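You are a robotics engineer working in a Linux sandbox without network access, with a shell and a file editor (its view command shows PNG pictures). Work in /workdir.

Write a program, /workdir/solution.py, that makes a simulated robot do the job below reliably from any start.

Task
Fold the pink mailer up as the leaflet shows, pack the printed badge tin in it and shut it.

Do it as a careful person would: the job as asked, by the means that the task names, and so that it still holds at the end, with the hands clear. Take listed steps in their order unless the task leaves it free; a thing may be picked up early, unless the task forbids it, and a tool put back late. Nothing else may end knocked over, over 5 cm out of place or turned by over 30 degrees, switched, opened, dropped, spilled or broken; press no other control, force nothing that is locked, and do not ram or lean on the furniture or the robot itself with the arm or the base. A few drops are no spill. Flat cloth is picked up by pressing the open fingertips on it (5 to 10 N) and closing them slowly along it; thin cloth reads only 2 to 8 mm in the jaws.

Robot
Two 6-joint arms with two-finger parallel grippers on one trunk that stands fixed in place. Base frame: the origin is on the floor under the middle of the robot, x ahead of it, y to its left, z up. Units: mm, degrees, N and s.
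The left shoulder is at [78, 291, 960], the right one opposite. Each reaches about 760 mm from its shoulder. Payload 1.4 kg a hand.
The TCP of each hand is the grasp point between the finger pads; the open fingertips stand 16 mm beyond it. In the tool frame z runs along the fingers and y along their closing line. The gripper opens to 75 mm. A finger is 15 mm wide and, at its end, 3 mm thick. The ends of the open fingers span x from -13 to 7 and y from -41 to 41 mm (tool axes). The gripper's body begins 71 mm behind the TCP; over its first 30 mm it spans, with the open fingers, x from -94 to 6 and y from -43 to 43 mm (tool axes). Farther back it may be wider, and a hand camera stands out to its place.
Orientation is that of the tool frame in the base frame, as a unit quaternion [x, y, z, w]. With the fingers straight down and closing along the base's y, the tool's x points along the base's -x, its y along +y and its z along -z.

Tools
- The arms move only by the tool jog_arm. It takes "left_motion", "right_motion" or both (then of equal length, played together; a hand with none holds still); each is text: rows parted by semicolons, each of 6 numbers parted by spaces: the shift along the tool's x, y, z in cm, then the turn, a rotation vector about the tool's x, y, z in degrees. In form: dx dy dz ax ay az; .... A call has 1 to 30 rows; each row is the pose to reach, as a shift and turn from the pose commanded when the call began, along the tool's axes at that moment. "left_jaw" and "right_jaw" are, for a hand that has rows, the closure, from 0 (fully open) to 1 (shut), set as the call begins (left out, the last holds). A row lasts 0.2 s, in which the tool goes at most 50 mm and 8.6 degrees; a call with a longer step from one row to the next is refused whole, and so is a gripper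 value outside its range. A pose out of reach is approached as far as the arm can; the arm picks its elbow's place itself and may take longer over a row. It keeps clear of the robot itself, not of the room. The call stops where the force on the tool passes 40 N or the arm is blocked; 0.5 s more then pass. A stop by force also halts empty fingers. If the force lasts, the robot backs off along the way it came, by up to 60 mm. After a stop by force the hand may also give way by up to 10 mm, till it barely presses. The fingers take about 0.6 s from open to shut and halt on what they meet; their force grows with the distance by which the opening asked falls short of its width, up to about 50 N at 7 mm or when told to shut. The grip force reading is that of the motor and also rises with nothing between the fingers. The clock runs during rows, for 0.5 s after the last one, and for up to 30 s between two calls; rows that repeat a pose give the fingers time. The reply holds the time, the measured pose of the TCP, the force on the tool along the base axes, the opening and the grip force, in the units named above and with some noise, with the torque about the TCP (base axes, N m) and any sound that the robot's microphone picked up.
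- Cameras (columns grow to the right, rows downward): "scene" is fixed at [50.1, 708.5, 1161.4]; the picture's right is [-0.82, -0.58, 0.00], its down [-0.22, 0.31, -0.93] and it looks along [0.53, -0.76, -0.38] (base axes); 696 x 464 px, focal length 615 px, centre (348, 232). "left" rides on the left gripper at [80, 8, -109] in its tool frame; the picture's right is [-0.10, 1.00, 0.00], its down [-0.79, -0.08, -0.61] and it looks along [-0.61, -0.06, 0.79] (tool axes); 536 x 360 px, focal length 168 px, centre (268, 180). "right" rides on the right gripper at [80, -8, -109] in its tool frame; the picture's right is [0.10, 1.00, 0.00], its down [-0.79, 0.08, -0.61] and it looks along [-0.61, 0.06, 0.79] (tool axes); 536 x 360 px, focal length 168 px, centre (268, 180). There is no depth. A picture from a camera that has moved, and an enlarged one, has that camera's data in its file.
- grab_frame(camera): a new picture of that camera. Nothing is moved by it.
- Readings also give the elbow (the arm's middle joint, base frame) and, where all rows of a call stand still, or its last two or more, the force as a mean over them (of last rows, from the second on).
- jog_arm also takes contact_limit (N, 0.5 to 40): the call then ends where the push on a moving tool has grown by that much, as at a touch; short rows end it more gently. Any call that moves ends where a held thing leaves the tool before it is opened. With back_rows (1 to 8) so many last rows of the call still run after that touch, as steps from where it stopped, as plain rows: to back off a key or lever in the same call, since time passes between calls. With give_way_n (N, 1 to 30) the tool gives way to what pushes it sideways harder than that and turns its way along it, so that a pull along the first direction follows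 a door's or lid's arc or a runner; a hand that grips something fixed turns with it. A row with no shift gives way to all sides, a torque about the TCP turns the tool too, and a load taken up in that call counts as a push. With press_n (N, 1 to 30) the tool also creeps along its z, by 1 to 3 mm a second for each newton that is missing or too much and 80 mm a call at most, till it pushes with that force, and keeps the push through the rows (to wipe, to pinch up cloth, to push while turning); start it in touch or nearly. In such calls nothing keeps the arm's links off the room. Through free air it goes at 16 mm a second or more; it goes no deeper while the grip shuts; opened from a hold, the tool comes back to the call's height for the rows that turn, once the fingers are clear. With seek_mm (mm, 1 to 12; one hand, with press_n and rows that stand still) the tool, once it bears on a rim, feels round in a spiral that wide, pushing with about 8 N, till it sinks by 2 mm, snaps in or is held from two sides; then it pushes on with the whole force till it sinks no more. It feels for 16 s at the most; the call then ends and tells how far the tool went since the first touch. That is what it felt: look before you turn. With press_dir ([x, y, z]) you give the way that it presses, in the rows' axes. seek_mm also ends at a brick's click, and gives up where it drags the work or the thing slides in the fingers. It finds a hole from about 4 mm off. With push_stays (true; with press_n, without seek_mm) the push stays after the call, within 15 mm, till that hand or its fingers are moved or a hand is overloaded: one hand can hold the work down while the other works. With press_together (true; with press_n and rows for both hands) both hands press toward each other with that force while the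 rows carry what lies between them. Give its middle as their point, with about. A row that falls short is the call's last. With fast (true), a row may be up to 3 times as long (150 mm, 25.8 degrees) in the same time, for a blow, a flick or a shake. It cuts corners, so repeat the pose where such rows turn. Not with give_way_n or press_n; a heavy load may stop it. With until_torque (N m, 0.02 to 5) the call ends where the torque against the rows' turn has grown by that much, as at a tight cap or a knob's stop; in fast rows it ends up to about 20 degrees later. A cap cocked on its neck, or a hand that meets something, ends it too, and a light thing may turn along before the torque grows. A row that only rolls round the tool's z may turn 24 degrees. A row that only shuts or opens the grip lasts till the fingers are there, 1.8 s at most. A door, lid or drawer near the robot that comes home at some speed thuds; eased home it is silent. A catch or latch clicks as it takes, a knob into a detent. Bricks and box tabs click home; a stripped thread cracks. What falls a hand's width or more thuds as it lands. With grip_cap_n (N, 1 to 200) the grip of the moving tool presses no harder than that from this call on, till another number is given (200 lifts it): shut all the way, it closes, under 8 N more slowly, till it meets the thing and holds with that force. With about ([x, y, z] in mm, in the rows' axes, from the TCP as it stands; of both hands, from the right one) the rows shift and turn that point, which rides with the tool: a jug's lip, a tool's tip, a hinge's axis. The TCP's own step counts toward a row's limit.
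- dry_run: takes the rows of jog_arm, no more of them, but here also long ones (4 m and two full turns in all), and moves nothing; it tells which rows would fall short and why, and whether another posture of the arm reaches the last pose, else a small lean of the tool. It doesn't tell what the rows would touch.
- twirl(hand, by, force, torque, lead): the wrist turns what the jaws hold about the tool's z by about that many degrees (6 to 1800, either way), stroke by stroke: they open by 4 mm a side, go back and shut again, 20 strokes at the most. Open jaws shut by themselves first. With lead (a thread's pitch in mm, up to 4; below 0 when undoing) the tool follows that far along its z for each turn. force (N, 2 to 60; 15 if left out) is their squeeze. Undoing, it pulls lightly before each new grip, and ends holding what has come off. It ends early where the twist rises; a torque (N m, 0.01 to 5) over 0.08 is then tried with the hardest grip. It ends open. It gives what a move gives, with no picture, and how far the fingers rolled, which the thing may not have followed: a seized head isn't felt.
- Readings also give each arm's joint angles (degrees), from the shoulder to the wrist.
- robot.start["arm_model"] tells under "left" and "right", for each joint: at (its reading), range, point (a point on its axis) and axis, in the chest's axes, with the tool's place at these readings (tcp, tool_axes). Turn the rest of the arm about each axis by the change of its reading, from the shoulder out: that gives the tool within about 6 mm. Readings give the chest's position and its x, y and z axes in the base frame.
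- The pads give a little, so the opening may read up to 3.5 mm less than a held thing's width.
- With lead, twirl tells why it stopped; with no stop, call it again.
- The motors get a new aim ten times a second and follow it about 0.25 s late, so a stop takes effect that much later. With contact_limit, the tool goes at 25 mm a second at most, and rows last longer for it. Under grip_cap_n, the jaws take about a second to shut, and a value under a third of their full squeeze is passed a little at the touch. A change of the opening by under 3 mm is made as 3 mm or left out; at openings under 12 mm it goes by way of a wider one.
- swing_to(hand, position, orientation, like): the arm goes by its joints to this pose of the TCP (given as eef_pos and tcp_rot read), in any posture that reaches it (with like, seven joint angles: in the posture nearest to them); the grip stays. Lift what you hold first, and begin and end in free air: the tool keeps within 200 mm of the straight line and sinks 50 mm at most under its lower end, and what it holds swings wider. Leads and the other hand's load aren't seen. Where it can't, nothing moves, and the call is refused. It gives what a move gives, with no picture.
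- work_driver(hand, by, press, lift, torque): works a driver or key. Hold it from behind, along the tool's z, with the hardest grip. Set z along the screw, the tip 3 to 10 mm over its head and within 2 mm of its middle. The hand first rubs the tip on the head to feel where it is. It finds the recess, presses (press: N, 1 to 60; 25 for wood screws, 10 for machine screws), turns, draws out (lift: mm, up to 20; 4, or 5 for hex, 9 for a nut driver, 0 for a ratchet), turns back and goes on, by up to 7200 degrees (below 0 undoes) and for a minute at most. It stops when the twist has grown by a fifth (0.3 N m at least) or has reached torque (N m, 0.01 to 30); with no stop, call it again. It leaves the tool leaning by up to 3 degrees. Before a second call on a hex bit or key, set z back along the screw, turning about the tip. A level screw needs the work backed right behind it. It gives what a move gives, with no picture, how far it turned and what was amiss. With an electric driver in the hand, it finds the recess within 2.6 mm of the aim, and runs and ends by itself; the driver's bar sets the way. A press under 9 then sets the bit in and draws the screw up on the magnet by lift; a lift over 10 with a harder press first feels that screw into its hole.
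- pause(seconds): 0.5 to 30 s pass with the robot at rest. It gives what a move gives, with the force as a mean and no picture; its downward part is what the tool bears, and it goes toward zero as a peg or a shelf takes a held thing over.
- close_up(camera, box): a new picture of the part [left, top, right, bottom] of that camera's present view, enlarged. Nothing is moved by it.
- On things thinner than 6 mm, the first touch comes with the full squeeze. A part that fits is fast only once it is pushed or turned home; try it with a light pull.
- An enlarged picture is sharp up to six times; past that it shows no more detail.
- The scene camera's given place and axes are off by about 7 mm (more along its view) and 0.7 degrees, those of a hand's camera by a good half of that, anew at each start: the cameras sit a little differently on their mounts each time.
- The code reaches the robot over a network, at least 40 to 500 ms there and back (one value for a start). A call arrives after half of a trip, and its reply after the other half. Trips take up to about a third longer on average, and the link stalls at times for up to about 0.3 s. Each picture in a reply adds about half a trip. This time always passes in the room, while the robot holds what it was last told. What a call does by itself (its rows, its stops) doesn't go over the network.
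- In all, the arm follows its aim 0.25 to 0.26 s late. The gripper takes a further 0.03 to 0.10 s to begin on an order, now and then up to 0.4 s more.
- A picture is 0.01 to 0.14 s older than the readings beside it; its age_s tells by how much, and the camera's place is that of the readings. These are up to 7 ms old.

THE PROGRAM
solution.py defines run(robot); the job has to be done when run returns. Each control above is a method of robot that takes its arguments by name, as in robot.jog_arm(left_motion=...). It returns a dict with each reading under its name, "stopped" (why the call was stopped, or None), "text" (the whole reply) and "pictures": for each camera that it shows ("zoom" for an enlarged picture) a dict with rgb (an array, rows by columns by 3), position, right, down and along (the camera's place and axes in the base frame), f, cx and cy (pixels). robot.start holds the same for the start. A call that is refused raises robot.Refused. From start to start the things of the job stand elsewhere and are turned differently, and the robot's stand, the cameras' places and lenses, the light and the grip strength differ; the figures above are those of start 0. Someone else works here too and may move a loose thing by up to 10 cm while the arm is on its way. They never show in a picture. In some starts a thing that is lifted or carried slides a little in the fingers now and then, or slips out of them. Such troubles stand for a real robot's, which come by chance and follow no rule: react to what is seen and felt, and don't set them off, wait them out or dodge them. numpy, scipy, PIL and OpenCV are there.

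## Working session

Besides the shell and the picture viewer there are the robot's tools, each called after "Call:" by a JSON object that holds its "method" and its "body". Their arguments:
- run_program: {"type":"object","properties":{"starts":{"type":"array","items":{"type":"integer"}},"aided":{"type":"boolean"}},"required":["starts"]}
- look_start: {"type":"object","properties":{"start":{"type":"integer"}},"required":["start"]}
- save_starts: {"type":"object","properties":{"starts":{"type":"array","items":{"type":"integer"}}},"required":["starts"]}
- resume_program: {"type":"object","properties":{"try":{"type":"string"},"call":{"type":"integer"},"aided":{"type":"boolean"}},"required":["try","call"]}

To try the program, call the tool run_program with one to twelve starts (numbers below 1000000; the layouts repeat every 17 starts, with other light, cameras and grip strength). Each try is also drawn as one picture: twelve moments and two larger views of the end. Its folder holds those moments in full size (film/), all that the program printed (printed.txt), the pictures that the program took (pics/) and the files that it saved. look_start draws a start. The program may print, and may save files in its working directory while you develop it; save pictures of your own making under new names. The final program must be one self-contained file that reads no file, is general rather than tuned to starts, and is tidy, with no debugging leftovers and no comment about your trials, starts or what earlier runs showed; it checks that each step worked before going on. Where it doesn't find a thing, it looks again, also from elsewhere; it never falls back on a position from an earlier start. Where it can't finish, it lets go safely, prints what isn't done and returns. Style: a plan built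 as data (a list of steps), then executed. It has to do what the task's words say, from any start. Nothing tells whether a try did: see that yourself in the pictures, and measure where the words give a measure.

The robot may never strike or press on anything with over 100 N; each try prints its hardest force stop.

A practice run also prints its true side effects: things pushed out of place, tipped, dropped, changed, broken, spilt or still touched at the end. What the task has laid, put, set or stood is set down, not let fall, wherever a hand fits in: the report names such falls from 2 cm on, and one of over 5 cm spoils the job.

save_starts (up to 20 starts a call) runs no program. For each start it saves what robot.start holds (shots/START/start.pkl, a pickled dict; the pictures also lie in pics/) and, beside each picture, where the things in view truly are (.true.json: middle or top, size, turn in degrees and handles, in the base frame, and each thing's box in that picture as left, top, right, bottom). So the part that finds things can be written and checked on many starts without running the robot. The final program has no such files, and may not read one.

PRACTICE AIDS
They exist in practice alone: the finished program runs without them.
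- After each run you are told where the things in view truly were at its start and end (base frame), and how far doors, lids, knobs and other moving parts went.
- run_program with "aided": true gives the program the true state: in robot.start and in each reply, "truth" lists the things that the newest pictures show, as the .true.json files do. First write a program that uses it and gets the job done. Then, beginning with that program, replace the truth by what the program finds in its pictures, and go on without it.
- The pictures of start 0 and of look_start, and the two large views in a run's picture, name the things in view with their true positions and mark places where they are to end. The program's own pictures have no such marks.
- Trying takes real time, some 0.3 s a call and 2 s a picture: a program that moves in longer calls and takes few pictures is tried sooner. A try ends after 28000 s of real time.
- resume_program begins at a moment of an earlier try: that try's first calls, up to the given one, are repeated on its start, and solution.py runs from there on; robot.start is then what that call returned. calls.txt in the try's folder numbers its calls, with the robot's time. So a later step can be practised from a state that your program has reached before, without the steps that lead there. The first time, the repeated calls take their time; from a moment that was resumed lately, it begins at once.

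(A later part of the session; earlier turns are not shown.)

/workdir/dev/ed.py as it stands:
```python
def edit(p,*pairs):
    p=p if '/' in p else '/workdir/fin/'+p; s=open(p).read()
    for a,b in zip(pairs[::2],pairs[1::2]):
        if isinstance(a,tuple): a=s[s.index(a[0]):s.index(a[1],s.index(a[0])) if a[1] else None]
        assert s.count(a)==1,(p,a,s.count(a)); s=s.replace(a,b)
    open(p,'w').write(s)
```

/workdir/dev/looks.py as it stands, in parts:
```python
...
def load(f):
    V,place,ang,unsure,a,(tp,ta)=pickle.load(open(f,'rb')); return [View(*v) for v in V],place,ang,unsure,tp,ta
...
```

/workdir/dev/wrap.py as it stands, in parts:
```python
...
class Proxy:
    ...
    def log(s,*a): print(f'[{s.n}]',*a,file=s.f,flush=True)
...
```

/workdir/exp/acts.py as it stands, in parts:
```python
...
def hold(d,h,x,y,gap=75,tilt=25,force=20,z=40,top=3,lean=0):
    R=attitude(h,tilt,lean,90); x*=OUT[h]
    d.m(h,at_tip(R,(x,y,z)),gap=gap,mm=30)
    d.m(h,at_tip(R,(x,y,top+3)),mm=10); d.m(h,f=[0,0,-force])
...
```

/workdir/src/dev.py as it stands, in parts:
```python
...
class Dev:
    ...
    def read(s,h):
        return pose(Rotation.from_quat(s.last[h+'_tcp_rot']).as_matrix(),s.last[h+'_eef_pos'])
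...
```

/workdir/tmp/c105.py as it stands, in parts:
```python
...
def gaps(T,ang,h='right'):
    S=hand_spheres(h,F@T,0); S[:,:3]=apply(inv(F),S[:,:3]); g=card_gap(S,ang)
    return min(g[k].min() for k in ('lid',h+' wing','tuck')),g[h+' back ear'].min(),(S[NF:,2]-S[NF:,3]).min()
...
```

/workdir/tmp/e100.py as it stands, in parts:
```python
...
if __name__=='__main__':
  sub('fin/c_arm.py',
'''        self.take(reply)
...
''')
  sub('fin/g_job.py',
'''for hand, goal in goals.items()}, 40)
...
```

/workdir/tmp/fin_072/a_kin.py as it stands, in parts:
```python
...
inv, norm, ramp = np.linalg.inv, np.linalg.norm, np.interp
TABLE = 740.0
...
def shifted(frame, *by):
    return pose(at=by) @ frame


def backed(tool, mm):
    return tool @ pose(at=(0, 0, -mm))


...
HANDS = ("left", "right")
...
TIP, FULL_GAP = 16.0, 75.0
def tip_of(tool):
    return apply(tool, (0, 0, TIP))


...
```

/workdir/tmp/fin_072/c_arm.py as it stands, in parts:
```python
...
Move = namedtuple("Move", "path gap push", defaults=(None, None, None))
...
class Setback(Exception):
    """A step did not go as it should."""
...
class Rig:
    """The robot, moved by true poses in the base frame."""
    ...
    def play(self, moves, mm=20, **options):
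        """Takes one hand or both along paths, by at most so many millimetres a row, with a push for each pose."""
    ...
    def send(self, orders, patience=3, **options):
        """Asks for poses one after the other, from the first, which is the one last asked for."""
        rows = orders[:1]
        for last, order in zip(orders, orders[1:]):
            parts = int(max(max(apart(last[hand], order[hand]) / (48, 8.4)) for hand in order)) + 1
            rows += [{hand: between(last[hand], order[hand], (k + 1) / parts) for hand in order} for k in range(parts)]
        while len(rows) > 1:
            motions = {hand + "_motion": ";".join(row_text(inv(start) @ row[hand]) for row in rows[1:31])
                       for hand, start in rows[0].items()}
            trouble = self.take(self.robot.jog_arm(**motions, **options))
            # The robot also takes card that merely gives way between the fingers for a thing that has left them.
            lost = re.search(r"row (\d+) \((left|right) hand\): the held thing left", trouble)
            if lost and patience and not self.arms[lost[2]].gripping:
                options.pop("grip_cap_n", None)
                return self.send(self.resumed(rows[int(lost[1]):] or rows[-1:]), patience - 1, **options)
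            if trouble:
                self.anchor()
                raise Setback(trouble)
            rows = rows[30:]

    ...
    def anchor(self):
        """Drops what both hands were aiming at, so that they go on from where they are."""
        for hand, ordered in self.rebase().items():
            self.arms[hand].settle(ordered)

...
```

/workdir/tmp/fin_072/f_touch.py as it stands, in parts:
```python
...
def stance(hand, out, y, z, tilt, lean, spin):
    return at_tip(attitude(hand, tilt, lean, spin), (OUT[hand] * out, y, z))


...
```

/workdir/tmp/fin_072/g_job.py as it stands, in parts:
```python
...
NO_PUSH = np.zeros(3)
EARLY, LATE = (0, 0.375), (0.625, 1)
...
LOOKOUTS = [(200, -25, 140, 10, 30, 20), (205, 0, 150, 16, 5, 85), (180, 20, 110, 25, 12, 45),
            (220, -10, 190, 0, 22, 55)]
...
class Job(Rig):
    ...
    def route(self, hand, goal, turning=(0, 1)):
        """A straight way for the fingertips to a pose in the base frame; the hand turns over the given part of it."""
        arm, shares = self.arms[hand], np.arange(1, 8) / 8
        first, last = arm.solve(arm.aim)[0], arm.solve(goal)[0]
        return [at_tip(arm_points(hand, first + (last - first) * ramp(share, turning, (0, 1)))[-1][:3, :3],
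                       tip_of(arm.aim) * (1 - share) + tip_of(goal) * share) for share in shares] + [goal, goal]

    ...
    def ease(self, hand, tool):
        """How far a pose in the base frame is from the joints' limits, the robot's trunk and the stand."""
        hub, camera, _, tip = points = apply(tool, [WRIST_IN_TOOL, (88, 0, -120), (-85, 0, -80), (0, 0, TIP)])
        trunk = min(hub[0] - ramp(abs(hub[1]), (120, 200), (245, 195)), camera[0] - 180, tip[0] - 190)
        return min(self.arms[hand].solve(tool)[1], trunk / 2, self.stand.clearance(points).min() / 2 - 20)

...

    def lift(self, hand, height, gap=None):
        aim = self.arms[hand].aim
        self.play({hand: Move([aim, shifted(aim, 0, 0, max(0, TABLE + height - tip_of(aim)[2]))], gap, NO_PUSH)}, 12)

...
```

```bash
cd /workdir && sed -n '1,/^def rock/p' fin/j_walls.py; cat fin/k_lid.py
```

```text
# ---------------------------------------------------------------- the back and front walls and their ears

def sprung(angle):
    """Where a crease comes to rest after it was folded to an angle."""
    return 0.6 * angle - 7


def peel_ear(job, hand, ear, y):
    """Lifts a flat ear off the table by the friction of one finger pad on its edge."""
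    s, force, top = OUT[hand], 8 + job.attempt, 52 if job.attempt else 65
    job.expect(ear, 0, 22, 50)

    def pad(out, z):
        return at_tip(attitude(hand, 10), (s * out, y, z), 40, s * X)

    job.travel(hand, pad(150, 40), 40)
    job.move(hand, pad(150, 6), mm=12)
    job.move(hand, pad(150, 0.8), pad(143, 0.5), pad(142, 0), push=[NO_PUSH, NO_PUSH, (-s * force, 0, -2)], mm=2)
    job.sweep(hand, lambda a: pad(90 + 52 * cos(a), 0.8 + 52 * sin(a)), 0, top,
              lambda a: (-s * force * cos(a), 0, -force * sin(a)))
    job.move(hand, push=NO_PUSH)
    job.move(hand, pad(158, 57), mm=8)
    job.look()


def lever_wall(job, hand, wall, top, lean, bent):
    """Raises a flat wall a little, by pinching one of its ears and using that as a crank."""
    s, ear, y = OUT[hand], f"{hand} {wall} ear", math.copysign(79, PANELS[wall].crease[1])
    if job.angles[ear] < 12:
        peel_ear(job, hand, ear, y)
    if job.angles[ear] < 12:
        return
    grip = riding(wall, {}, astride(ear, {ear: bent}, (s * 120, y), turn(Y, s * (90 - bent)) @ attitude(hand, 0, lean)))
    job.expect(wall, 0, sprung(top), top)
    job.expect(ear, 10, bent / 2 + 3, 50)
    job.travel(hand, shifted(backed(grip({}), 45), s * 8, 0, 0), FULL_GAP)
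    job.move(hand, shifted(grip({}), s * 8, 0, 2), mm=12)
    job.move(hand, shifted(grip({}), s * 4, 0, 1), grip({}), gap=30)
    job.move(hand, gap=0)
    job.sweep(hand, lambda a: grip({wall: a}), 0, top, step=4, dwell=2)
    job.sweep(hand, lambda a: grip({wall: a}), top, top / 2, step=6)
    job.move(hand, gap=60)
    job.move(hand, shifted(backed(job.here(hand), 50), s * 10, 0, 0), mm=12)
    job.look()


def push_back_wall(job, hand, top, dwell, spot_at, tilt_at):
    """Folds the back wall over with the flank of the shut fingers, which come in from the side under the lid."""
    s, rest = OUT[hand], job.angles["back"]

    def tool_at(angle):
        rot = turn(Z, -s * ramp(angle, (35, 75), (10, 0))) @ attitude(hand, tilt_at(angle))
        return touch(["lid", hand + " wing", "back", "tuck"], {"back": angle}, spot_at(angle) * (s, 1), rot, 110)

    def push_at(angle):
        crease = 3.6 * min(max(angle - rest + 20, 0) * np.clip((angle - rest + 2) / 6, 0, 1), 25 + 0.42 * angle)
        way = turn(X, angle) @ (Z - ramp(angle, (92, 102, 140, 160), (0, 0.75, 0.6, 0.1)) * Y)
        return way * (crease + ramp(angle, (130, 140), (0, 150))) / (spot_at(angle)[1] - 56)

    after = min(sprung(top), 89)
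    job.expect("back", rest - 10, after, after + 14)
    first, out = tool_at(rest - 3), 140 - spot_at(rest - 3)[0]
    job.travel(hand, shifted(first, s * (out + 25), 0, 40), 0)
    job.move(hand, shifted(first, s * out, 0, 10), first, mm=12)
    job.sweep(hand, tool_at, rest - 3, top, push_at, step=3, dwell=6)
    job.sweep(hand, tool_at, top, top - 14, lambda a: 0.85 * push_at(a), step=7, dwell=dwell)
    job.sweep(hand, tool_at, top - 14, after - 6, step=8)
    job.move(hand, shifted(job.here(hand), s * (155 - spot_at(after - 6)[0]), 0, 10), mm=19)
    job.look()


def raise_back_wall(job, hand):
    push_back_wall(job, hand, 100, 0,
                   lambda a: np.array([ramp(a, (30, 80), (80, 50)), ramp(a, (30, 80), (163, 170))]), lambda a: 66)


def crease_back_wall(job, hand):
    job.expect(hand + " back ear", -24, -4, 36)
    job.expect(OTHER[hand] + " back ear", -28, -12, 8)
    push_back_wall(job, hand, 166, 70,
                   lambda a: np.array([ramp(a, (55, 100), (55, 25)),
                                       ramp(a, (50, 85, 98, 130, 150), (180, 168, 162, 113, 104))]),
                   lambda a: ramp(a, (100, 140), (70, 30)))


def push_through(job, hand, tool_at, way_at, start, end):
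    """Follows an arc in stages, pushing the harder the more the hand lags; gives the angle that it reached."""
    arm, reached_angle, force = job.arms[hand], start, 2
    angles = steps(start - 10, end + 15, 1)
    tips = np.array([tip_of(job.frame @ tool_at(angle)) for angle in angles])
    for _ in range(int((end - start) / 9.4) + 3):
        goal = min(reached_angle + 15, end)
        job.sweep(hand, tool_at, min(reached_angle + 3, goal), goal, lambda a: force * way_at(a), step=3.5)
        reached_angle, k = angles[norm(tips - tip_of(arm.tool), axis=1).argmin()], abs(angles - goal).argmin()
        onward = unit(tips[k + 1] - tips[k - 1])
        stiffness = 1000 / ((jacobian(hand, arm.q) @ onward) ** 2 / STIFFNESS).sum()
        force = np.clip(force + stiffness * (tips[k] - tip_of(arm.tool)) @ onward, 0, 15)
        if reached_angle >= end - 2:
            break
    return reached_angle


def push_front_wall(job, hand, top):
    """Folds the front wall over with the flank of the shut fingers, which take it at its raised edge."""
    s, rest = OUT[hand], job.angles["front"]

    def tool_at(angle):
        edge, face = apply(panel_frames({"front": angle})["front"], [(s * 25, -109.3, 0), (s * 25, -99.5, 0)])
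        edge, face = edge - (0, 2.5, ramp(edge[2], (8, 25), (4, 11))), face + (0, -2, 3.5)
        return at_tip(attitude(hand, 38, ramp(angle, (30, 90), (10, 0)), 90),
                      edge + (face - edge) * ramp(angle, (85, 105), (0, 1)))

    def way_at(angle):
        return turn(X, -angle) @ (Z + ramp(angle, (20, 70, 130, 160), (1, 0.15, 0.15, 0)) * Y)

    job.expect("front", 0, min(sprung(top), 87), sprung(top) + 14)
    job.travel(hand, shifted(tool_at(rest), 0, -8, 50), 0)
    job.move(hand, shifted(tool_at(rest), 0, -8, 0), tool_at(rest), mm=8)
    top = push_through(job, hand, tool_at, way_at, rest, top)
    job.sweep(hand, tool_at, top, sprung(top) - 5, step=8)
    job.move(hand, shifted(job.here(hand), 0, -5, 45), mm=19)
    job.look()


def crease_front_wall(job, hand):
    job.expect(hand + " front ear", -28, -8, 12)
    job.expect(OTHER[hand] + " front ear", -28, -14, 8)
    push_front_wall(job, hand, 156)


def flatten_ear(job, hand):
    """Bends a front ear back into line with its wall, which it would else keep from folding over."""
    ear, wall = hand + " front ear", max(job.angles["front"], 62)
    bent, upright, hold = job.angles[ear], {"front": 90}, job.holds[OTHER[hand]]
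    grip = riding(ear, upright, astride(ear, upright, (OUT[hand] * 118, -86), attitude(hand, 10, 0, 90)))

    def tool_at(stage):
        return grip({"front": ramp(stage, (0, 6, 12, 20), (wall, 90, 90, 65)),
                     ear: ramp(stage, (0, 12, 16), (bent, -28, 0))})

    job.expect(ear, -15, 0, bent + 10)
    job.expect("front", 30, job.angles["front"], wall + 10)
    first = at_tip(tool_at(0)[:3, :3], tip_of(grip(job.angles)))
    job.travel(hand, backed(first, 40), 45)
    job.move(hand, first, mm=12)
    job.move(hand, tool_at(0), gap=12, mm=3)
    job.move(hold.hand, push=NO_PUSH)
    job.move(hand, gap=0)
    job.move(hold.hand, push=-hold.force * Z)
    job.move(hand, *map(tool_at, range(13)), mm=19)
    job.move(hand, *map(tool_at, range(12, 21)), mm=19)
    job.move(hand, gap=45)
    job.move(hand, backed(job.here(hand), 50), mm=12)
    job.look()


def fold_ear(job, hand, wall):
    """Pushes an ear right round, so that it springs back to stand square to its wall."""
    s, ear, before, behind = OUT[hand], f"{hand} {wall} ear", job.angles, np.sign(PANELS[wall].crease[1])
    leaning = min(before[wall] - 3, 71)
    out, tilt, leans = (135, 46, (28, 20)) if wall == "back" else (128, 42, (0, 0))

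    def angles_at(angle):
        return {**before, ear: angle, wall: ramp(angle, (90, 168), (before[wall], leaning - 2))}

    def tool_at(angle):
        tool = touch([ear], angles_at(angle), (s * ramp(angle, (0, 40), (out, 128)), behind * 79),
                     attitude(hand, ramp(angle, (0, 60), (tilt, 35)), ramp(angle, (-10, 40), leans), 90), 40)
        return shifted(tool, 0, 0, max(0, 8 - tip_of(tool)[2]))

    job.expect(ear, before[ear] - 10, 91, 104)
    job.expect(wall, 36, leaning, 92)
    first = shifted(tool_at(before[ear]), 0, behind * 11, 0)
    job.travel(hand, shifted(backed(first, 55), s * 20, 0, 0), 0)
    job.move(hand, first, mm=12)
    job.sweep(hand, tool_at, before[ear], 168, lambda a: panel_frames(angles_at(a))[ear][:3, 2] * (0.5 + a / 168), 7, 3)
    job.sweep(hand, tool_at, 168, 80, step=10)
    job.move(hand, shifted(backed(job.here(hand), 50), s * 20, 0, 0), mm=12)
    job.look()


def square_walls(job, hand):
    """Pushes the front and back walls upright again."""
    s, front, back = OUT[hand], job.angles["front"], job.angles["back"]

    def on_front(angle):
        return touch(["front"], {"front": angle}, (s * 55, -98), attitude(hand, 35, 0, 90), 30)

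    def on_back(angle):
        return touch(["lid", hand + " wing"], {"back": angle}, (s * 85, 160), attitude(hand, 58, 8, 50), 70)

    if front < 85:
        job.expect("front", front - 6, 87, 96)
        job.travel(hand, shifted(on_front(front - 12), 0, 0, 50), 0)
        job.move(hand, on_front(front - 12), mm=12)
        job.sweep(hand, on_front, front - 12, 91, lambda a: 1.5 * Y, step=4)
        job.move(hand, on_front(75), shifted(on_front(75), s * 30, 0, 50), push=NO_PUSH, mm=19)
    if back < 86:
        job.expect("back", back - 6, 88, 96)
        job.travel(hand, stance(hand, 170, 0, 110, 45, 0, 45), 0)
        job.move(hand, shifted(on_back(back - 8), s * 80, 0, 10), on_back(back - 8), mm=19)
        job.sweep(hand, on_back, back - 8, 90, lambda a: -0.8 * Y, step=4)
        job.move(hand, on_back(78), shifted(on_back(78), s * 90, 0, 10), push=NO_PUSH, mm=19)
    job.look()


# ---------------------------------------------------------------- the side walls

SPRUNG_OPEN = [(a, 0, 0) for a in range(0, 36, 5)] + [(a, c, c) for a in (40, 47, 54) for c in range(0, 65, 8)]


def side_creases(hand):
    return tuple(f"{hand} {part}" for part in ("outer", "top", "inner"))


def rock(job, hand):
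# ---------------------------------------------------------------- the lid

TUCKED_IN = [(lid, 179 - lid) for lid in range(91, 66, -2)]
NOT_TUCKED_IN = [(lid, tuck) for lid in range(30, 66, 4) for tuck in range(55, 90, 8)]


def bend_wing(job, hand):
    """Pinches a wing of the lid and turns it forward."""
    wing, before = hand + " wing", job.angles
    flat = {**before, wing: 0}
    grip = riding(wing, flat, astride(wing, flat, (OUT[hand] * 111, 183), attitude(hand, 27, 0, 90)))
    job.expect(wing, 0, 65, 85)
    job.expect("tuck", -25, before["tuck"] - 5, 10)
    job.travel(hand, backed(grip(before), 60), 40)
    pinch(job, hand, grip(before))
    job.sweep(hand, lambda a: grip({**before, wing: a}), before[wing], 122, step=6, dwell=2)
    job.sweep(hand, lambda a: grip({**before, wing: a}), 122, 64, step=7)
    job.move(hand, gap=30)
    job.move(hand, backed(job.here(hand), 60), mm=12)
    job.look()


def crease_wing(job, hand):
    """Sweeps a bent wing on to the lid with one finger and squeezes both between the fingers."""
    s, wing, before, rot = OUT[hand], hand + " wing", job.angles, attitude(hand, 55, 0, 90)
    rest, squeeze = before[wing], 14

    def frame_at(angle):
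        return panel_frames({**before, wing: angle})[wing]

    def tool_at(angle):
        return at_tip(rot, apply(frame_at(angle), (s * ramp(angle, (90, 145), (113, 116)), 175, 0)), 50, -Y, -6)

    job.expect(wing, rest - 10, 92, 108)
    job.travel(hand, shifted(tool_at(rest - 10), s * 45, 0, 30), 50)
    job.move(hand, tool_at(rest - 10), mm=12)
    job.sweep(hand, tool_at, rest - 10, 140,
              lambda a: frame_at(a)[:3, 2] * ramp(a, (rest - 5, rest + 5, 120, 150), (0, 1.5, 4.3, 4.8)))
    both = at_tip(rot, apply(panel_frames(before)["lid"], (s * 32, 170, squeeze / 2)))
    job.move(hand, *(shifted(both, s * out, -3, 0) for out in (14, 7, 0)), gap=26, push=-2 * s * X, mm=19)
    job.move(hand, both, both, both, gap=squeeze, push=NO_PUSH, mm=19)
    job.move(hand, shifted(both, s * 10, -12, 0), shifted(both, s * 20, -24, 0), gap=FULL_GAP, mm=19)
    job.move(hand, shifted(job.here(hand), s * 70, 0, 30), mm=12)
    job.look()


def bend_tuck(job, hand):
    """Pinches the tuck flap from above and leans it forward."""
    before = job.angles
    grip = riding("tuck", before, astride("tuck", before, (OUT[hand] * 10, 243), attitude(hand, 35, 0, 90)))

    def tool_at(angle):
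        return grip({**before, "tuck": angle, "lid": before["lid"] - angle / 6})

    job.expect("tuck", -10, 22, 40)
    job.travel(hand, stance(hand, 140, 50, 225, 35, 0, 90), 50)
    job.move(hand, backed(tool_at(0), 50))
    pinch(job, hand, tool_at(0))
    job.sweep(hand, tool_at, 0, 56, lambda a: 2.5 * Y, dwell=3)
    job.sweep(hand, tool_at, 56, 25, step=8)
    job.move(hand, gap=50)
    job.move(hand, backed(job.here(hand), 50), stance(hand, 140, 20, 225, 35, 10, 90), mm=19)
    job.look()


def crease_tuck(job, hand):
    """Curls the leaning tuck flap down, with its edge riding on the fingers' sloping back."""
    s, before = OUT[hand], job.angles
    rest = before["tuck"]

    def edge(angle, y=266.8):
        return apply(panel_frames({**before, "tuck": angle})["tuck"], (s * 25, y, 0))

    def tool_at(angle):
        rot = attitude(hand, ramp(angle, (70, 140), (50, 30)), ramp(angle, (90, 150), (0, 22)))
        return pose(rot, edge(angle) - rot @ (-24, 0, TIP - 20))

    def push_at(angle):
        way = unit((s * 25, 57, 54) - edge(angle))
        lever = abs(np.cross(edge(0, 219.1) - edge(angle), way)[0])
        return way * min(10, 3.1 * min(angle - rest + 20, 25 + 0.42 * angle) / lever)

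    job.expect("tuck", rest - 10, 74, 100)
    job.expect("lid", -16, before["lid"], 24)
    job.travel(hand, shifted(tool_at(rest), s * 120, 0, 35), 0)
    job.move(hand, shifted(tool_at(rest), 0, 0, 35))
    job.move(hand, tool_at(rest), mm=8)
    job.sweep(hand, tool_at, rest, 138, push_at, step=4, dwell=3)
    job.sweep(hand, tool_at, 138, 64, step=8)
    job.move(hand, shifted(job.here(hand), s * 40, 0, 25), shifted(job.here(hand), s * 120, 0, 25), mm=19)
    job.look()


def crease_lid(job, hand):
    """Folds the lid forward by pressing down on its ridge."""
    s, before = OUT[hand], job.angles

    def tool_at(angle):
        ridge = apply(panel_frames({**before, "lid": angle})["lid"], PANELS["tuck"].crease)
        return at_tip(attitude(hand, 35, ramp(angle, (0, 70), (-10, 8))), ridge + (0, -1.5, 3))

    def push_at(angle):
        return -Z * 1.2 / max(sin(angle), 0.24) - Y * ramp(angle, (0, 14), (1, 0))

    first = tool_at(before["lid"])
    job.expect("lid", -10, 38, 56)
    job.travel(hand, shifted(first, s * 130, 0, 25), 0)
    job.move(hand, shifted(first, 0, 0, 22))
    job.move(hand, first, mm=6)
    job.move(hand, push=push_at(before["lid"]))
    job.sweep(hand, tool_at, before["lid"], 72, push_at, step=3, dwell=3)
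    job.sweep(hand, tool_at, 72, 35, step=6)
    job.move(hand, shifted(job.here(hand), 0, 0, 25), shifted(job.here(hand), s * 120, 0, 25), mm=19)
    job.look()


def shut_lid(job, hand):
    """One hand spans lid and tuck flap and steers the flap in; the other backs the box, then presses the lid home."""
    s, other, before = OUT[hand], OTHER[hand], job.angles
    rest, axes = before["lid"], job.frame[:3, :3]

    def lid(angle):
        return panel_frames({**before, "lid": angle})["lid"]

    def spanning(angle, gap):
        return at_tip(attitude(hand, 33, angle - 51, 90), apply(lid(angle), (s * 32, 165, 0)), gap, Y, 5)

    def push_at(angle):
        return lid(angle)[:3, 2] * (angle - rest + 20) / 28

    def squeeze(angle, gap, force):
        job.play({hand: Move([job.frame @ spanning(angle, gap)] * 3, gap, axes @ (push_at(angle) + force * Y)),
                  other: Move(push=axes @ (-force * Y))}, 12)

    job.expect_one_of(("lid", "tuck"), TUCKED_IN + NOT_TUCKED_IN)
    behind, first = touch(["back"], before, (s * 32, 92), attitude(other, 52, -3, 48), 60), spanning(rest, FULL_GAP)
    job.travel(other, shifted(behind, 0, 25, 70), 0)
    job.move(other, shifted(behind, 0, 10, 0), behind, mm=12)
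    job.travel(hand, shifted(first, s * 110, 0, 75), FULL_GAP)
    job.move(hand, shifted(first, 0, 0, 75))
    job.move(hand, first, mm=10)
    job.sweep(hand, lambda a: spanning(a, FULL_GAP), rest, 56, push_at, step=3)
    for gap, force in ((66, 0.7), (58, 1.5), (52, 2.3), (47, 3)):
        squeeze(56, gap, force)
    job.sweep(hand, lambda a: spanning(a, 47), 56, 73, lambda a: push_at(a) + 3 * Y, step=3)
    squeeze(73, 47, 0)
    job.move(other, shifted(behind, 0, 10, 0), shifted(behind, -s * 40, 15, 90), mm=15)
    reach_lid(job, other, 78)
    way_out = ((0, -3, 3), (0, -8, 10), (0, -8, 45), (s * 110, -8, 60))
    job.move(hand, *(shifted(job.here(hand), *by) for by in way_out), gap=70, push=NO_PUSH, mm=12)
    press_lid(job, other, 78)


def on_lid(job, hand, angle):
    lid = panel_frames({**job.angles, "lid": angle})["lid"]
    return at_tip(attitude(hand, 40, 0, 90), apply(lid, (OUT[hand] * 44, 192, 0)), corner=5)


def reach_lid(job, hand, angle):
    tool = on_lid(job, hand, angle)
    job.travel(hand, shifted(tool, OUT[hand] * 110, 0, 57), 0)
    job.move(hand, shifted(tool, 0, 2, 37), mm=19)
    job.move(hand, tool, push=-1.5 * Z, mm=6)


def press_lid(job, hand, start):
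    """Presses the lid down, and keeps it there till its crease has taken a set."""
    job.expect_one_of(("lid", "tuck"), TUCKED_IN + NOT_TUCKED_IN)
    job.sweep(hand, lambda a: on_lid(job, hand, a), start, 91, lambda a: -3 * Z, step=3)
    job.move(hand, push=-6 * Z)
    job.robot.pause(seconds=25)
    job.move(hand, push=NO_PUSH)
    job.lift(hand, 130)
    job.look()


def press_lid_home(job, hand):
    reach_lid(job, hand, job.angles["lid"])
    press_lid(job, hand, job.angles["lid"])
```

```bash
cd /workdir && cat dev/mk.py; ls dev; cat dev/harness.py 2>/dev/null | head -150
```

```text
#!/usr/bin/env python3
"""mk.py [last=N] [snap=a,b] [trace=a,b] [res=RUN:CALL] [extra=file] | final"""
import sys,glob,pickle,py_compile,os
os.chdir('/workdir'); A=dict((a.split('=')+[''])[:2] for a in sys.argv[1:])
s=''.join(open(f).read() for f in sorted(glob.glob('fin/[a-z]_*.py'))).replace(', mm=19','')
if 'final' not in A:
    res=None
    if 'res' in A: r,c=A['res'].split(':'); res=pickle.load(open(glob.glob(f'runs/{r}/states.pkl')[0],'rb'))[int(c)]
    s+=f"\nLAST={A.get('last',99)}\nSNAP=[{A.get('snap','')}]\nTRACE=SNAP+[{A.get('trace','')}]\nRESUME={res!r}\n"+open('dev/wrap.py').read()+(open(A['extra']).read() if 'extra' in A else '')
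open('solution.py','w').write(s); py_compile.compile('solution.py',doraise=True)
ang.sh
ed.py
f.sh
fake.py
layouts.pkl
layouts.py
log.sh
looks.py
mk.py
mock.py
odd.py
replay.py
sheet.py
st.sh
wrap.py
```

```bash
cd /workdir && cat dev/wrap.py; cat dev/ed.py; cat dev/mock.py | head -90
```

```text
# ===== dev wrapper
import pickle,sys,time,traceback
from PIL import Image
np.set_printoptions(precision=0,suppress=True,linewidth=200)
class Proxy:
    def __init__(s,r):
        s.r=r; s.start=r.start; s.Refused=r.Refused; s.n=0; s.T={}; s.f=open('log.txt','w'); s.t=0; s.scene=r.start.get('pictures',{}).get('scene'); s.note(r.start); s.step=-1; s.old={}; s.olds={}; s.where=""
    def log(s,*a): print(f'[{s.n}]',*a,file=s.f,flush=True)
    def note(s,r):
        for t in (r.get('truth') or []): s.T[t['name'].replace('pink mailer ','').replace(' wall top',' top').replace(' wall','').replace('lid wing','wing').replace(' flap','')]=dict(t,n=s.n)
        s.t=r.get('t',s.t)
        if 'left_eef_pos' in r: s.last=r
        for l in r['text'].split('\n'):
            if l.startswith('heard'): s.log(l)
    def __getattr__(s,k):
        def f(**a):
            try: r=getattr(s.r,k)(**a)
            except s.Refused as e: s.n+=1; s.log('REFUSED',k,e); raise
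            s.n+=1; s.note(r); return r
        return f
def short(k): return ''.join(w[0] for w in k.split()) if ' ' in k else k
def truth_of(P,since):
    ang={k:v['now'] for k,v in P.T.items() if 'now' in v and v['n']>since and k in PANELS}; m=P.T.get('pink mailer')
    if not m or m['n']<=since: return None,ang
    fr=panel_frames(ang); A=[(0,0,0)];Q=[m['centre']]
    for k in ang:
        if PANELS[k].parent=='floor': A.append(PANELS[k].crease);Q.append(P.T[k]['pivot'])
    return least_squares(lambda x:np.r_[(apply(on_table(x),A)-Q)[:,:2].ravel(),x[2]-m['yaw']],[*m['centre'][:2],m['yaw']]).x,ang
def state(job,since,tag):
    P=job.robot; pl,ang=truth_of(P,since); m=P.T.get('pink mailer',{}); old=getattr(P,'old',{}); P.old=dict(job.angles)
    P.log(tag,job.place,'' if pl is None else 'err %s'%(job.place-pl),f"TILT {m['tilt']}" if m.get('tilt') else '',' '.join(f"{short(k)}={v:.0f}"+(f"({ang[k]:.0f})" if k in ang and abs(ang[k]-v)>2.5 else '') for k,v in job.angles.items() if abs(v-old.get(k,0))>2.5 or abs(ang.get(k,v)-v)>4))
def snap(job,name):
    P=job.robot; p=P.scene; d=np.r_[job.place[:2],790]-p['position']; z=d@p['along']; w=min(210*p['f']/z,347)
    u=np.clip(p['cx']+p['f']*(d@p['right'])/z,w,696-w); v=np.clip(p['cy']+p['f']*(d@p['down'])/z,w*2/3,464-w*2/3); n=P.n
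    ims=[cv2.resize(P.close_up(camera='scene',box=[int(x) for x in (u-w,v-w*2/3,u+w,v+w*2/3)])['pictures']['zoom']['rgb'],(536,360))]+[P.grab_frame(camera=h)['pictures'][h]['rgb'] for h in name[1:]]
    Image.fromarray(np.hstack(ims)).save(f's{n:03d}_{name[0]}.png'); pl,ang=truth_of(P,n); old=getattr(P,'olds',{}); P.olds={**old,**ang}
    P.log('   snap',pl,P.T.get('pink mailer',{}).get('tilt') or '',' '.join(f'{short(k)}={v:.0f}' for k,v in ang.items() if abs(v-old.get(k,0))>1.5))
_fit,_look,_play,_init,_fe,_ft=fit_mailer,Job.look,Rig.play,Setback.__init__,fit_errors,find_tin
_vi=View.__init__
def vi(s,p,c,b): _vi(s,p,c,b); s.raw=({k:p[k] for k in ('rgb','f','cx','cy')},b)
View.__init__=vi
def fit_mailer(views,place,angles,unsure,*a,**k):
    r=_fit(views,place,angles,unsure,*a,**k); PX.shares.append(round(r[2],2))
    pickle.dump(([(v.raw[0],v.camera,v.raw[1]) for v in views],place,angles,unsure,a,truth_of(PX,PX.n-len(views)-2)),open(f'look{PX.n:03d}.pkl','wb')); return r
def fit_errors(*a):
    r=_fe(*a); PX.log('calib',[len(x) for x in a[0]],'misfit %.2f'%r[2]); return r
def find_tin(views,*a,**k):
    r=_ft(views,*a,**k); t=PX.T.get('printed badge tin'); PX.log('tin',r,t and (t['centre'],t['yaw']))
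    if len(views)<5: pickle.dump(([(v.raw[0],v.camera,v.raw[1]) for v in views],a,k,t),open(f'tin{PX.n:03d}.pkl','wb'))
    return r
def look(job,*a,**k):
    n=PX.n; PX.shares=[]
    try: _look(job,*a,**k)
    finally: state(job,n,f'  look{PX.shares}'.replace('np.float64',''))
def play(job,moves,*a,**k):
    fr=sys._getframe(1)
    while fr.f_code.co_name in ('move','travel','lift','sweep','<lambda>'): fr=fr.f_back
    PX.where=f'{fr.f_code.co_name}+{fr.f_lineno-fr.f_code.co_firstlineno}'
    try: _play(job,moves,*a,**k)
    finally:
        if job.place is not None:
            for h in moves:
                arm=job.arms[h]; B=inv(job.frame); c=tip_of(B@arm.aim); e=tip_of(B@arm.tool)-c
                if PX.step in TRACE or norm(e)>11: PX.log('   ',PX.where,h[0],'aim',c,'err',e,'push',B[:3,:3]@arm.push,'gap',arm.gap)
    if PX.step in SNAP and fr.f_code.co_name not in ('withdraw','calibrate','take','leave','let_go'): snap(job,(PX.where,list(moves)[0]))
def init(s,*a): _init(s,*a); PX.log('SETBACK',getattr(PX,'where',''),str(a[0])[:230])
Job.look,Rig.play,Setback.__init__=look,play,init
def run(robot):
    global PX
    PX=Proxy(robot); PX.shares=[]; job=Job(PX); first=0; states={}
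    if RESUME:
        d,first,PX.n,PX.scene,PX.T=pickle.loads(RESUME)
        for h in HANDS: job.arms[h].__dict__.update(d['arms'][h])
        d.pop('arms'); d['holds']={h:(Press if len(v)>4 else Clamp)(*v) for h,v in d['holds'].items()}; d['stand']=Stand(*d['stand']); d['rounds']=[[Sighting(Shot(*s),c,w) for s,c,w in r] for r in d['rounds']]; job.__dict__.update(d)
    try:
        for i,step in list(enumerate(PLAN))[first:LAST+1]:
            PX.step=i; PX.log(f'STEP {i} {step.name} t={PX.t:.0f}')
            try: carry_out(job,step)
            except (Setback,robot.Refused) as e: PX.log('GAVE UP',e); print('GAVE UP',i,step.name,e); job.let_go(); return
            if i==0: PX.log('edges',np.r_[job.front_edge,job.right_edge,job.stand.frame[0,3]],'site',job.flat_site)
            if step.act in (survey,recalibrate): state(job,PX.n-8,'  at')
            PX.pause(seconds=.5); d={k:v for k,v in job.__dict__.items() if k!='robot'}; d['arms']={h:a.__dict__ for h,a in job.arms.items()}; d['stand']=tuple(job.stand); d['holds']={h:tuple(v) for h,v in job.holds.items()}; d['rounds']=[[(tuple(s._replace(picture=None)),c,w) for s,c,w in r] for r in job.rounds]
            states[PX.n]=pickle.dumps((d,i+1,PX.n,{k:v for k,v in PX.scene.items() if k!='rgb'},PX.T)); pickle.dump(states,open('states.pkl','wb'))
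        PX.log(f'END t={PX.t:.0f}')
    except Exception: PX.log("CRASH",[l[:110] for l in traceback.format_exc().splitlines() if "^^" not in l][-5:]); print('CRASH')
def edit(p,*pairs):
    p=p if '/' in p else '/workdir/fin/'+p; s=open(p).read()
    for a,b in zip(pairs[::2],pairs[1::2]):
        if isinstance(a,tuple): a=s[s.index(a[0]):s.index(a[1],s.index(a[0])) if a[1] else None]
        assert s.count(a)==1,(p,a,s.count(a)); s=s.replace(a,b)
    open(p,'w').write(s)
"""runs solution.py against an ideal robot with the low-level vision stubbed"""
import os,sys,pickle
src=open('/workdir/solution.py').read(); L=pickle.load(open('/workdir/dev/layouts.pkl','rb')); S=pickle.load(open('/workdir/shots/0/start.pkl','rb'))
import json; TR=json.load(open('/workdir/shots/0/pics/000_scene.true.json'))['things']
os.makedirs('/tmp/mock',exist_ok=True); os.chdir('/tmp/mock'); os.system('rm -f /tmp/mock/*')
a,_,b=src.partition('\nLAST='); exec(compile(a,'solution','exec'))
P0,T0,ST,EX,EY=L[int(sys.argv[1]) if len(sys.argv)>1 else 0]; J=[]
_ji=Job.__init__
def ji(s,r): _ji(s,r); J.append(s)
Job.__init__=ji
def vinit(s,p,c,b): s.camera=c
View.__init__=vinit
find_blank=lambda v:P0 if J[0].place is None else J[0].place; sight_blank=lambda s,v,p:Sighting(s,None,None); fit_errors=lambda r,p:({h:ERRORS for h in HANDS},p,.5)
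find_stand=lambda *a:Stand(*ST); find_tin=lambda *a,**k:T0 if J[0].tin is None else J[0].tin; find_table_edge=lambda v,a,*r:(EX,EY)[a]; fit_mailer=lambda v,p,a,*r,**k:(np.array(p,float),dict(a),1.)
class R:
    start=S
    class Refused(Exception): pass
    T={h:pose(Rotation.from_quat(S[h+'_tcp_rot']).as_matrix(),S[h+'_eef_pos']) for h in HANDS}; G={h:75 for h in HANDS}; t=0; n=0
    def rep(s,**k):
        s.n+=1; r={'text':'','stopped':None,'t':s.t,**k}
        for h in HANDS: r.update({h+'_eef_pos':s.T[h][:3,3],h+'_tcp_rot':Rotation.from_matrix(s.T[h][:3,:3]).as_quat(),h+'_finger_gap':s.G[h],h+'_joint angles':[0]*7,h+'_wrist_force':[0,0,0]})
        return r
    def jog_arm(s,**k):
        if len(sys.argv)>2 and s.n%23==0 and not any(a.gripping for a in J[0].arms.values()):
            for h in HANDS:
                if h+'_motion' in k: P=[np.eye(4)]+[from_six(np.array(r.split(),float)*[10,10,10,1,1,1]) for r in k[h+'_motion'].split(';')]; i=1+s.n%(len(P)-1); s.T[h]=s.T[h]@between(P[i-1],P[i],.75)
            print('x',end=''); return s.rep(stopped=f'stopped in row {i} ({HANDS[s.n%2]} hand): the held thing left the tool; the')
        for h in HANDS:
            if h+'_jaw' in k: g=75*(1-k[h+'_jaw']); assert 0<=k[h+'_jaw']<=1; s.G[h]=54 if abs(g-50)<.1 else max(g,2)
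            if h+'_motion' in k: rows=k[h+'_motion'].split(';'); s.T[h]=s.T[h]@from_six(np.array(rows[-1].split(),float)*[10,10,10,1,1,1])
        s.t+=.2*len(rows)+.8; return s.rep(text='heard: click, click' if k.get('grip_cap_n',200)<20 else '')
    def swing_to(s,**k): return s.rep()
    pause=swing_to
    def grab_frame(s,camera): return s.rep(pictures={camera:S['pictures'][camera]},truth=TR)
    def close_up(s,**k): return s.rep(pictures={'zoom':S['pictures']['scene']},truth=TR)
if b: exec(compile('LAST='+b,'wrap','exec')); _d=pickle.dump; pickle.dump=lambda o,f:pickle.dumps(o)
r=R(); run(r); print([apart(r.T[h],J[0].arms[h].ordered) for h in HANDS]); print('mock ok t=%.0f calls=%d'%(r.t,r.n))
if b: os.system("grep -E 'CRASH|SETBACK|GAVE' log.txt | head -5 | cut -c1-700")
```

```bash
cd /workdir && cat > tmp/e110.py <<'EOF'
exec(open('dev/ed.py').read())
edit('c_arm.py',
('            # The robot also takes card','                options.pop('),
'''            # Card that snaps may jolt a resting hand, or be taken for a thing that has left the fingers.
            stop = re.search(r"row (\\d+) \\((left|right) hand\\): the (force|held thing left)", trouble)
            harmless = stop and not (stop[2] in rows[0] if stop[3] == "force" else self.arms[stop[2]].gripping)
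            if harmless and patience:
''','rows[int(lost[1]):]','rows[int(stop[1]):]')
edit('g_job.py',
('    def lift(self',None),
'''    def lift(self, hand, height):
        """Raises the fingertips to a height, going on once more if the card's release jolts a hand."""
        def rise():
            aim = self.arms[hand].aim
            top = shifted(aim, 0, 0, max(0, TABLE + height - tip_of(aim)[2]))
            self.play({hand: Move([aim, top], push=NO_PUSH)}, 12)

        try:
            rise()
        except Setback:
            rise()

    def back_off(self, hand):
        tools = [backed(self.arms[hand].aim, by) for by in (55, 40, 20, 0)]
        self.play({hand: Move([max(tools, key=lambda tool: min(self.ease(hand, tool), 0))])}, 12)

    def let_go(self):
        """Frees both hands from whatever they touch, a holding hand last, and takes them aside with open fingers."""
        gaps, self.holds = {hand: hold.gap for hand, hold in self.holds.items()}, {}
        for hand in sorted(HANDS, key=lambda hand: hand in gaps) if self.stand else ():
            aside = self.bench @ stance(hand, *LOOKOUTS[0])
            for act in (lambda: self.play({hand: Move(push=NO_PUSH)}),
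                        lambda: self.play({hand: Move(gap=gaps.get(hand, FULL_GAP))}, grip_cap_n=200),
                        lambda: self.back_off(hand),
                        lambda: self.lift(hand, 125),
                        lambda: self.play({hand: Move(self.route(hand, aside, LATE))})):
                with contextlib.suppress(Setback, self.robot.Refused):
                    act()
        self.anchor()


''')
EOF
python3 tmp/e110.py; grep -n "lift(" fin/*.py; grep -n "class Stand" -A14 fin/e_find.py; sed -n 1,60p tmp/c80.py
```

```text
fin/g_job.py:104:    def lift(self, hand, height):
fin/g_job.py:128:                        lambda: self.lift(hand, 125),
fin/h_lay.py:216:    job.lift("right", 80)
fin/i_hold.py:15:        job.lift(self.hand, 90)
fin/i_hold.py:32:        job.lift(self.hand, 90)
fin/j_walls.py:230:    job.lift(hand, 90)
fin/j_walls.py:276:    job.lift(job.holds.pop(OTHER[hand]).hand, 12)
fin/j_walls.py:290:    job.lift(OTHER[hand], 90)
fin/j_walls.py:307:    job.lift(hand, 95)
fin/k_lid.py:173:    job.lift(hand, 130)
112:class Stand(namedtuple("Stand", "frame right left")):
113-    """The leaflet's stand: the frame of its sloping face, x pointing into it, and its ends along y."""
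114-
115-    def clearance(self, points):
116-        x, y, _ = np.moveaxis(apply(inv(self.frame), points), -1, 0)
117-        return np.max([-x, self.right - y, y - self.left], 0)
118-
119-
120-def stand_frame(x, yaw, slope):
121-    return pose(turn(Z, yaw) @ turn(Y, slope), (x, 0, TABLE))
122-
123-
124-def find_stand(views, place):
125-    """The leaflet's stand: the sloping plane on which all views agree about its pink drawings."""
126-    drawings = []
import sys; sys.argv=['x']; __name__='x'
exec(open('dev/fake.py').read())
def clear(h,Ts,gap,ang,place=(400,40,-90),skip=('floor',)):
    F=on_table(place); best={}
    for T in Ts:
        S=hand_spheres(h,F@T,gap); S[:,:3]=apply(inv(F),S[:,:3])
        for k,d in card_gap(S,ang).items():
            if k in skip: continue
            j=d.argmin()
            if d[j]<best.get(k,(99,))[0]: best[k]=(d[j],nm(j))
    return ' '.join(f'{k}:{v[1]}={v[0]:.0f}' for k,v in best.items() if v[0]<15)
```

```bash
cd /workdir && python3 dev/mk.py trace=5,7,12,14,18,20,21,23,24,25,28,29,30,32,33 && python3 dev/mock.py 2 | tail -3 && python3 - <<'EOF'
import re,collections
s=None;D=collections.defaultdict(list)
for l in open('/tmp/mock/log.txt'):
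    m=re.search(r'STEP (\d+)',l)
    if m: s=int(m[1]); continue
    m=re.search(r'(\w+\+\d+) ([lr]) aim',l)
    if m and not m[1].startswith(('withdraw','take','leave')) and m[1] not in D[s]: D[s].append(m[1])
for s,v in D.items():
    if s in (5,7,12,14,18,20,23,24,25,29,30,32,33): print(s,' '.join(v))
EOF
python3 dev/mock.py 2 inject | tail -2
```

```text
[array([0., 0.]), array([0., 0.])]
mock ok t=1272 calls=605
5 peel_ear+8 peel_ear+9 peel_ear+10 peel_ear+11 peel_ear+13 peel_ear+14 lever_wall+10 lever_wall+11 lever_wall+12 lever_wall+13 lever_wall+14 lever_wall+15 lever_wall+16 lever_wall+17
7 rise+3 push_back_wall+16 push_back_wall+17 push_back_wall+18 push_back_wall+19 push_back_wall+20 push_back_wall+21
12 push_front_wall+14 push_front_wall+15 push_through+7 push_front_wall+17 push_front_wall+18
14 fold_ear+17 fold_ear+18 fold_ear+19 fold_ear+20 fold_ear+21
18 rise+3 rock+9 pinch+2 pinch+3 pinch+4 rock+11 rock+12 rock+13
20 curl_flap+18 curl_flap+19 curl_flap+20 roll_side+6 rise+3 roll_side+10 roll_side+11 roll_side+12 roll_side+15 roll_side+18 roll_side+19 roll_side+20 close_side+10 close_side+11 close_side+12
23 pinch+2 pinch+3 pinch+4 carry_box+5 carry_box+6 carry_box+8
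24 bend_wing+7 pinch+2 pinch+3 pinch+4 bend_wing+9 bend_wing+10 bend_wing+11 bend_wing+12
25 crease_wing+12 crease_wing+13 crease_wing+14 crease_wing+17 crease_wing+18 crease_wing+19 crease_wing+20
29 bend_tuck+9 bend_tuck+10 pinch+2 pinch+3 pinch+4 bend_tuck+12 bend_tuck+13 bend_tuck+14 bend_tuck+15
30 crease_tuck+19 crease_tuck+20 crease_tuck+21 crease_tuck+22 crease_tuck+23 crease_tuck+24
32 rise+3 crease_lid+13 crease_lid+14 crease_lid+15 crease_lid+16 crease_lid+17 crease_lid+18 crease_lid+19
33 shut_lid+20 shut_lid+21 shut_lid+22 shut_lid+23 shut_lid+24 shut_lid+25 squeeze+1 shut_lid+28 shut_lid+30 reach_lid+2 reach_lid+3 reach_lid+4 shut_lid+33 press_lid+3 press_lid+4 press_lid+6 rise+3
xxxxxxxxxxxxxxx[array([0., 0.]), array([0., 0.])]
mock ok t=1276 calls=650
```

```bash
cd /workdir && sed -i "s/('move','travel','lift','sweep','<lambda>')/('move','travel','lift','rise','sweep','<lambda>')/" dev/wrap.py && python3 - <<'EOF'
import pickle,numpy as np
L=pickle.load(open('dev/layouts.pkl','rb'))
P={k:np.round(L[k][0],1).tolist() for k in range(17)}
INJ={0:[(20,'roll_side+6',1),(29,'bend_tuck+12',1)],5:[(21,'curl_flap+20',1),(30,'crease_tuck+22',1)],6:[(18,'pinch+4',1),(24,'bend_wing+9',1)],
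7:[(7,'push_back_wall+18',1),(25,'crease_wing+18',1)],8:[(12,'push_through+7',6),(32,'crease_lid+17',1)],9:[(14,'fold_ear+19',1),(33,'shut_lid+28',1)],
12:[(20,'roll_side+12',1),(33,'shut_lid+25',1)],13:[(5,'lever_wall+14',1),(28,'crease_wing+14',1)],14:[(21,'roll_side+6',1),(33,'press_lid+3',1)],
15:[(9,'lever_wall+14',1),(23,'carry_box+6',1)],16:[(6,'push_back_wall+18',1),(27,'pinch+2',1)],3:[(20,'curl_flap+19',1),(33,'reach_lid+4',1)]}
open('tmp/inject.py','w').write(f'''
PL={P!r}
INJ={INJ!r}
SEEN={{}}
_send=Rig.send
def send(job,*a,**k):
    _send(job,*a,**k)
    if job.place is None or not hasattr(PX,'step'): return
    if 'lay' not in SEEN: SEEN['lay']=min(PL,key=lambda i:norm(job.place-PL[i])); PX.log('layout',SEEN['lay'])
    key=(PX.step,PX.where); SEEN[key]=SEEN.get(key,0)+1
    if (*key,SEEN[key]) in INJ.get(SEEN['lay'],()):
        job.anchor(); raise Setback('INJECTED')
Rig.send=send
''')
EOF
python3 dev/mk.py extra=tmp/inject.py && for l in 0 9; do python3 dev/mock.py $l | tail -4; done
```

```text
Traceback (most recent call last):
  File "<stdin>", line 3, in <module>
KeyError: 10
Traceback (most recent call last):
  File "/workdir/dev/mk.py", line 9, in <module>
    s+=f"\nLAST={A.get('last',99)}\nSNAP=[{A.get('snap','')}]\nTRACE=SNAP+[{A.get('trace','')}]\nRESUME={res!r}\n"+open('dev/wrap.py').read()+(open(A['extra']).read() if 'extra' in A else '')
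                                                                                                                                               ~~~~^^^^^^^^^^^^
FileNotFoundError: [Errno 2] No such file or directory: 'tmp/inject.py'
```

```bash
cd /workdir && python3 - <<'EOF'
import pickle,numpy as np
L=pickle.load(open('dev/layouts.pkl','rb'))
P={k:np.round(L[k][0],1).tolist() for k in L}
print(P)
INJ={0:[(20,'roll_side+6',1),(29,'bend_tuck+12',1)],5:[(21,'curl_flap+20',1),(30,'crease_tuck+22',1)],6:[(18,'pinch+4',1),(24,'bend_wing+9',1)],
7:[(7,'push_back_wall+18',1),(25,'crease_wing+18',1)],8:[(12,'push_through+7',6),(32,'crease_lid+17',1)],9:[(14,'fold_ear+19',1),(33,'shut_lid+28',1)],
12:[(20,'roll_side+12',1),(33,'shut_lid+25',1)],13:[(5,'lever_wall+14',1),(28,'crease_wing+14',1)],14:[(21,'curl_flap+20',1),(33,'press_lid+3',1)],
15:[(9,'lever_wall+14',1),(23,'carry_box+6',1)],16:[(6,'push_back_wall+18',1),(27,'pinch+2',1)],3:[(20,'curl_flap+19',1),(33,'reach_lid+4',1)]}
open('tmp/inject.py','w').write(f'''
PL={P!r}
INJ={INJ!r}
SEEN={{}}
_send=Rig.send
def send(job,*a,**k):
    _send(job,*a,**k)
    if job.place is None: return
    if 'lay' not in SEEN: SEEN['lay']=min(PL,key=lambda i:norm(job.place-PL[i])); PX.log('layout',SEEN['lay'])
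    key=(PX.step,PX.where); SEEN[key]=SEEN.get(key,0)+1
    if (*key,SEEN[key]) in INJ.get(SEEN['lay'],()):
        job.anchor(); raise Setback('INJECTED')
Rig.send=send
''')
EOF
python3 dev/mk.py extra=tmp/inject.py && for l in 0 9; do python3 dev/mock.py $l | tail -4; done
```

```text
{0: [456.8, 81.5, -43.0], 1: [369.6, 334.5, -60.4], 2: [303.4, 64.2, 16.3], 3: [467.9, 52.7, 45.4], 4: [366.4, 227.9, 34.7], 5: [353.5, 270.1, -94.2], 6: [457.6, 120.9, -94.0], 7: [398.6, 137.9, -98.1], 8: [380.5, 111.1, -54.2], 9: [460.9, 214.2, -99.6], 11: [484.3, 285.5, 61.0], 12: [404.6, 109.0, -115.5]}
[339] SETBACK roll_side+6 INJECTED
[561] SETBACK bend_tuck+12 INJECTED
[array([0., 0.]), array([0., 0.])]
mock ok t=1360 calls=661
[242] SETBACK fold_ear+19 INJECTED
[583] SETBACK shut_lid+28 INJECTED
[array([0., 0.]), array([0., 0.])]
mock ok t=1249 calls=605
```

```bash
cd /workdir && python3 - <<'EOF'
s=open('tmp/inject.py').read()
if 'INJ.update' not in s:
    s=s.replace("SEEN={}","INJ.update({1:INJ[13],2:INJ[14],4:INJ[15],11:INJ[16]})\nSEEN={}")
open('tmp/inject.py','w').write(s)
EOF
python3 dev/mk.py extra=tmp/inject.py && python3 dev/mock.py 2 | tail -4
```

```text
[383] SETBACK curl_flap+20 INJECTED
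[607] SETBACK press_lid+3 INJECTED
[array([0., 0.]), array([0., 0.])]
mock ok t=1309 calls=629
```

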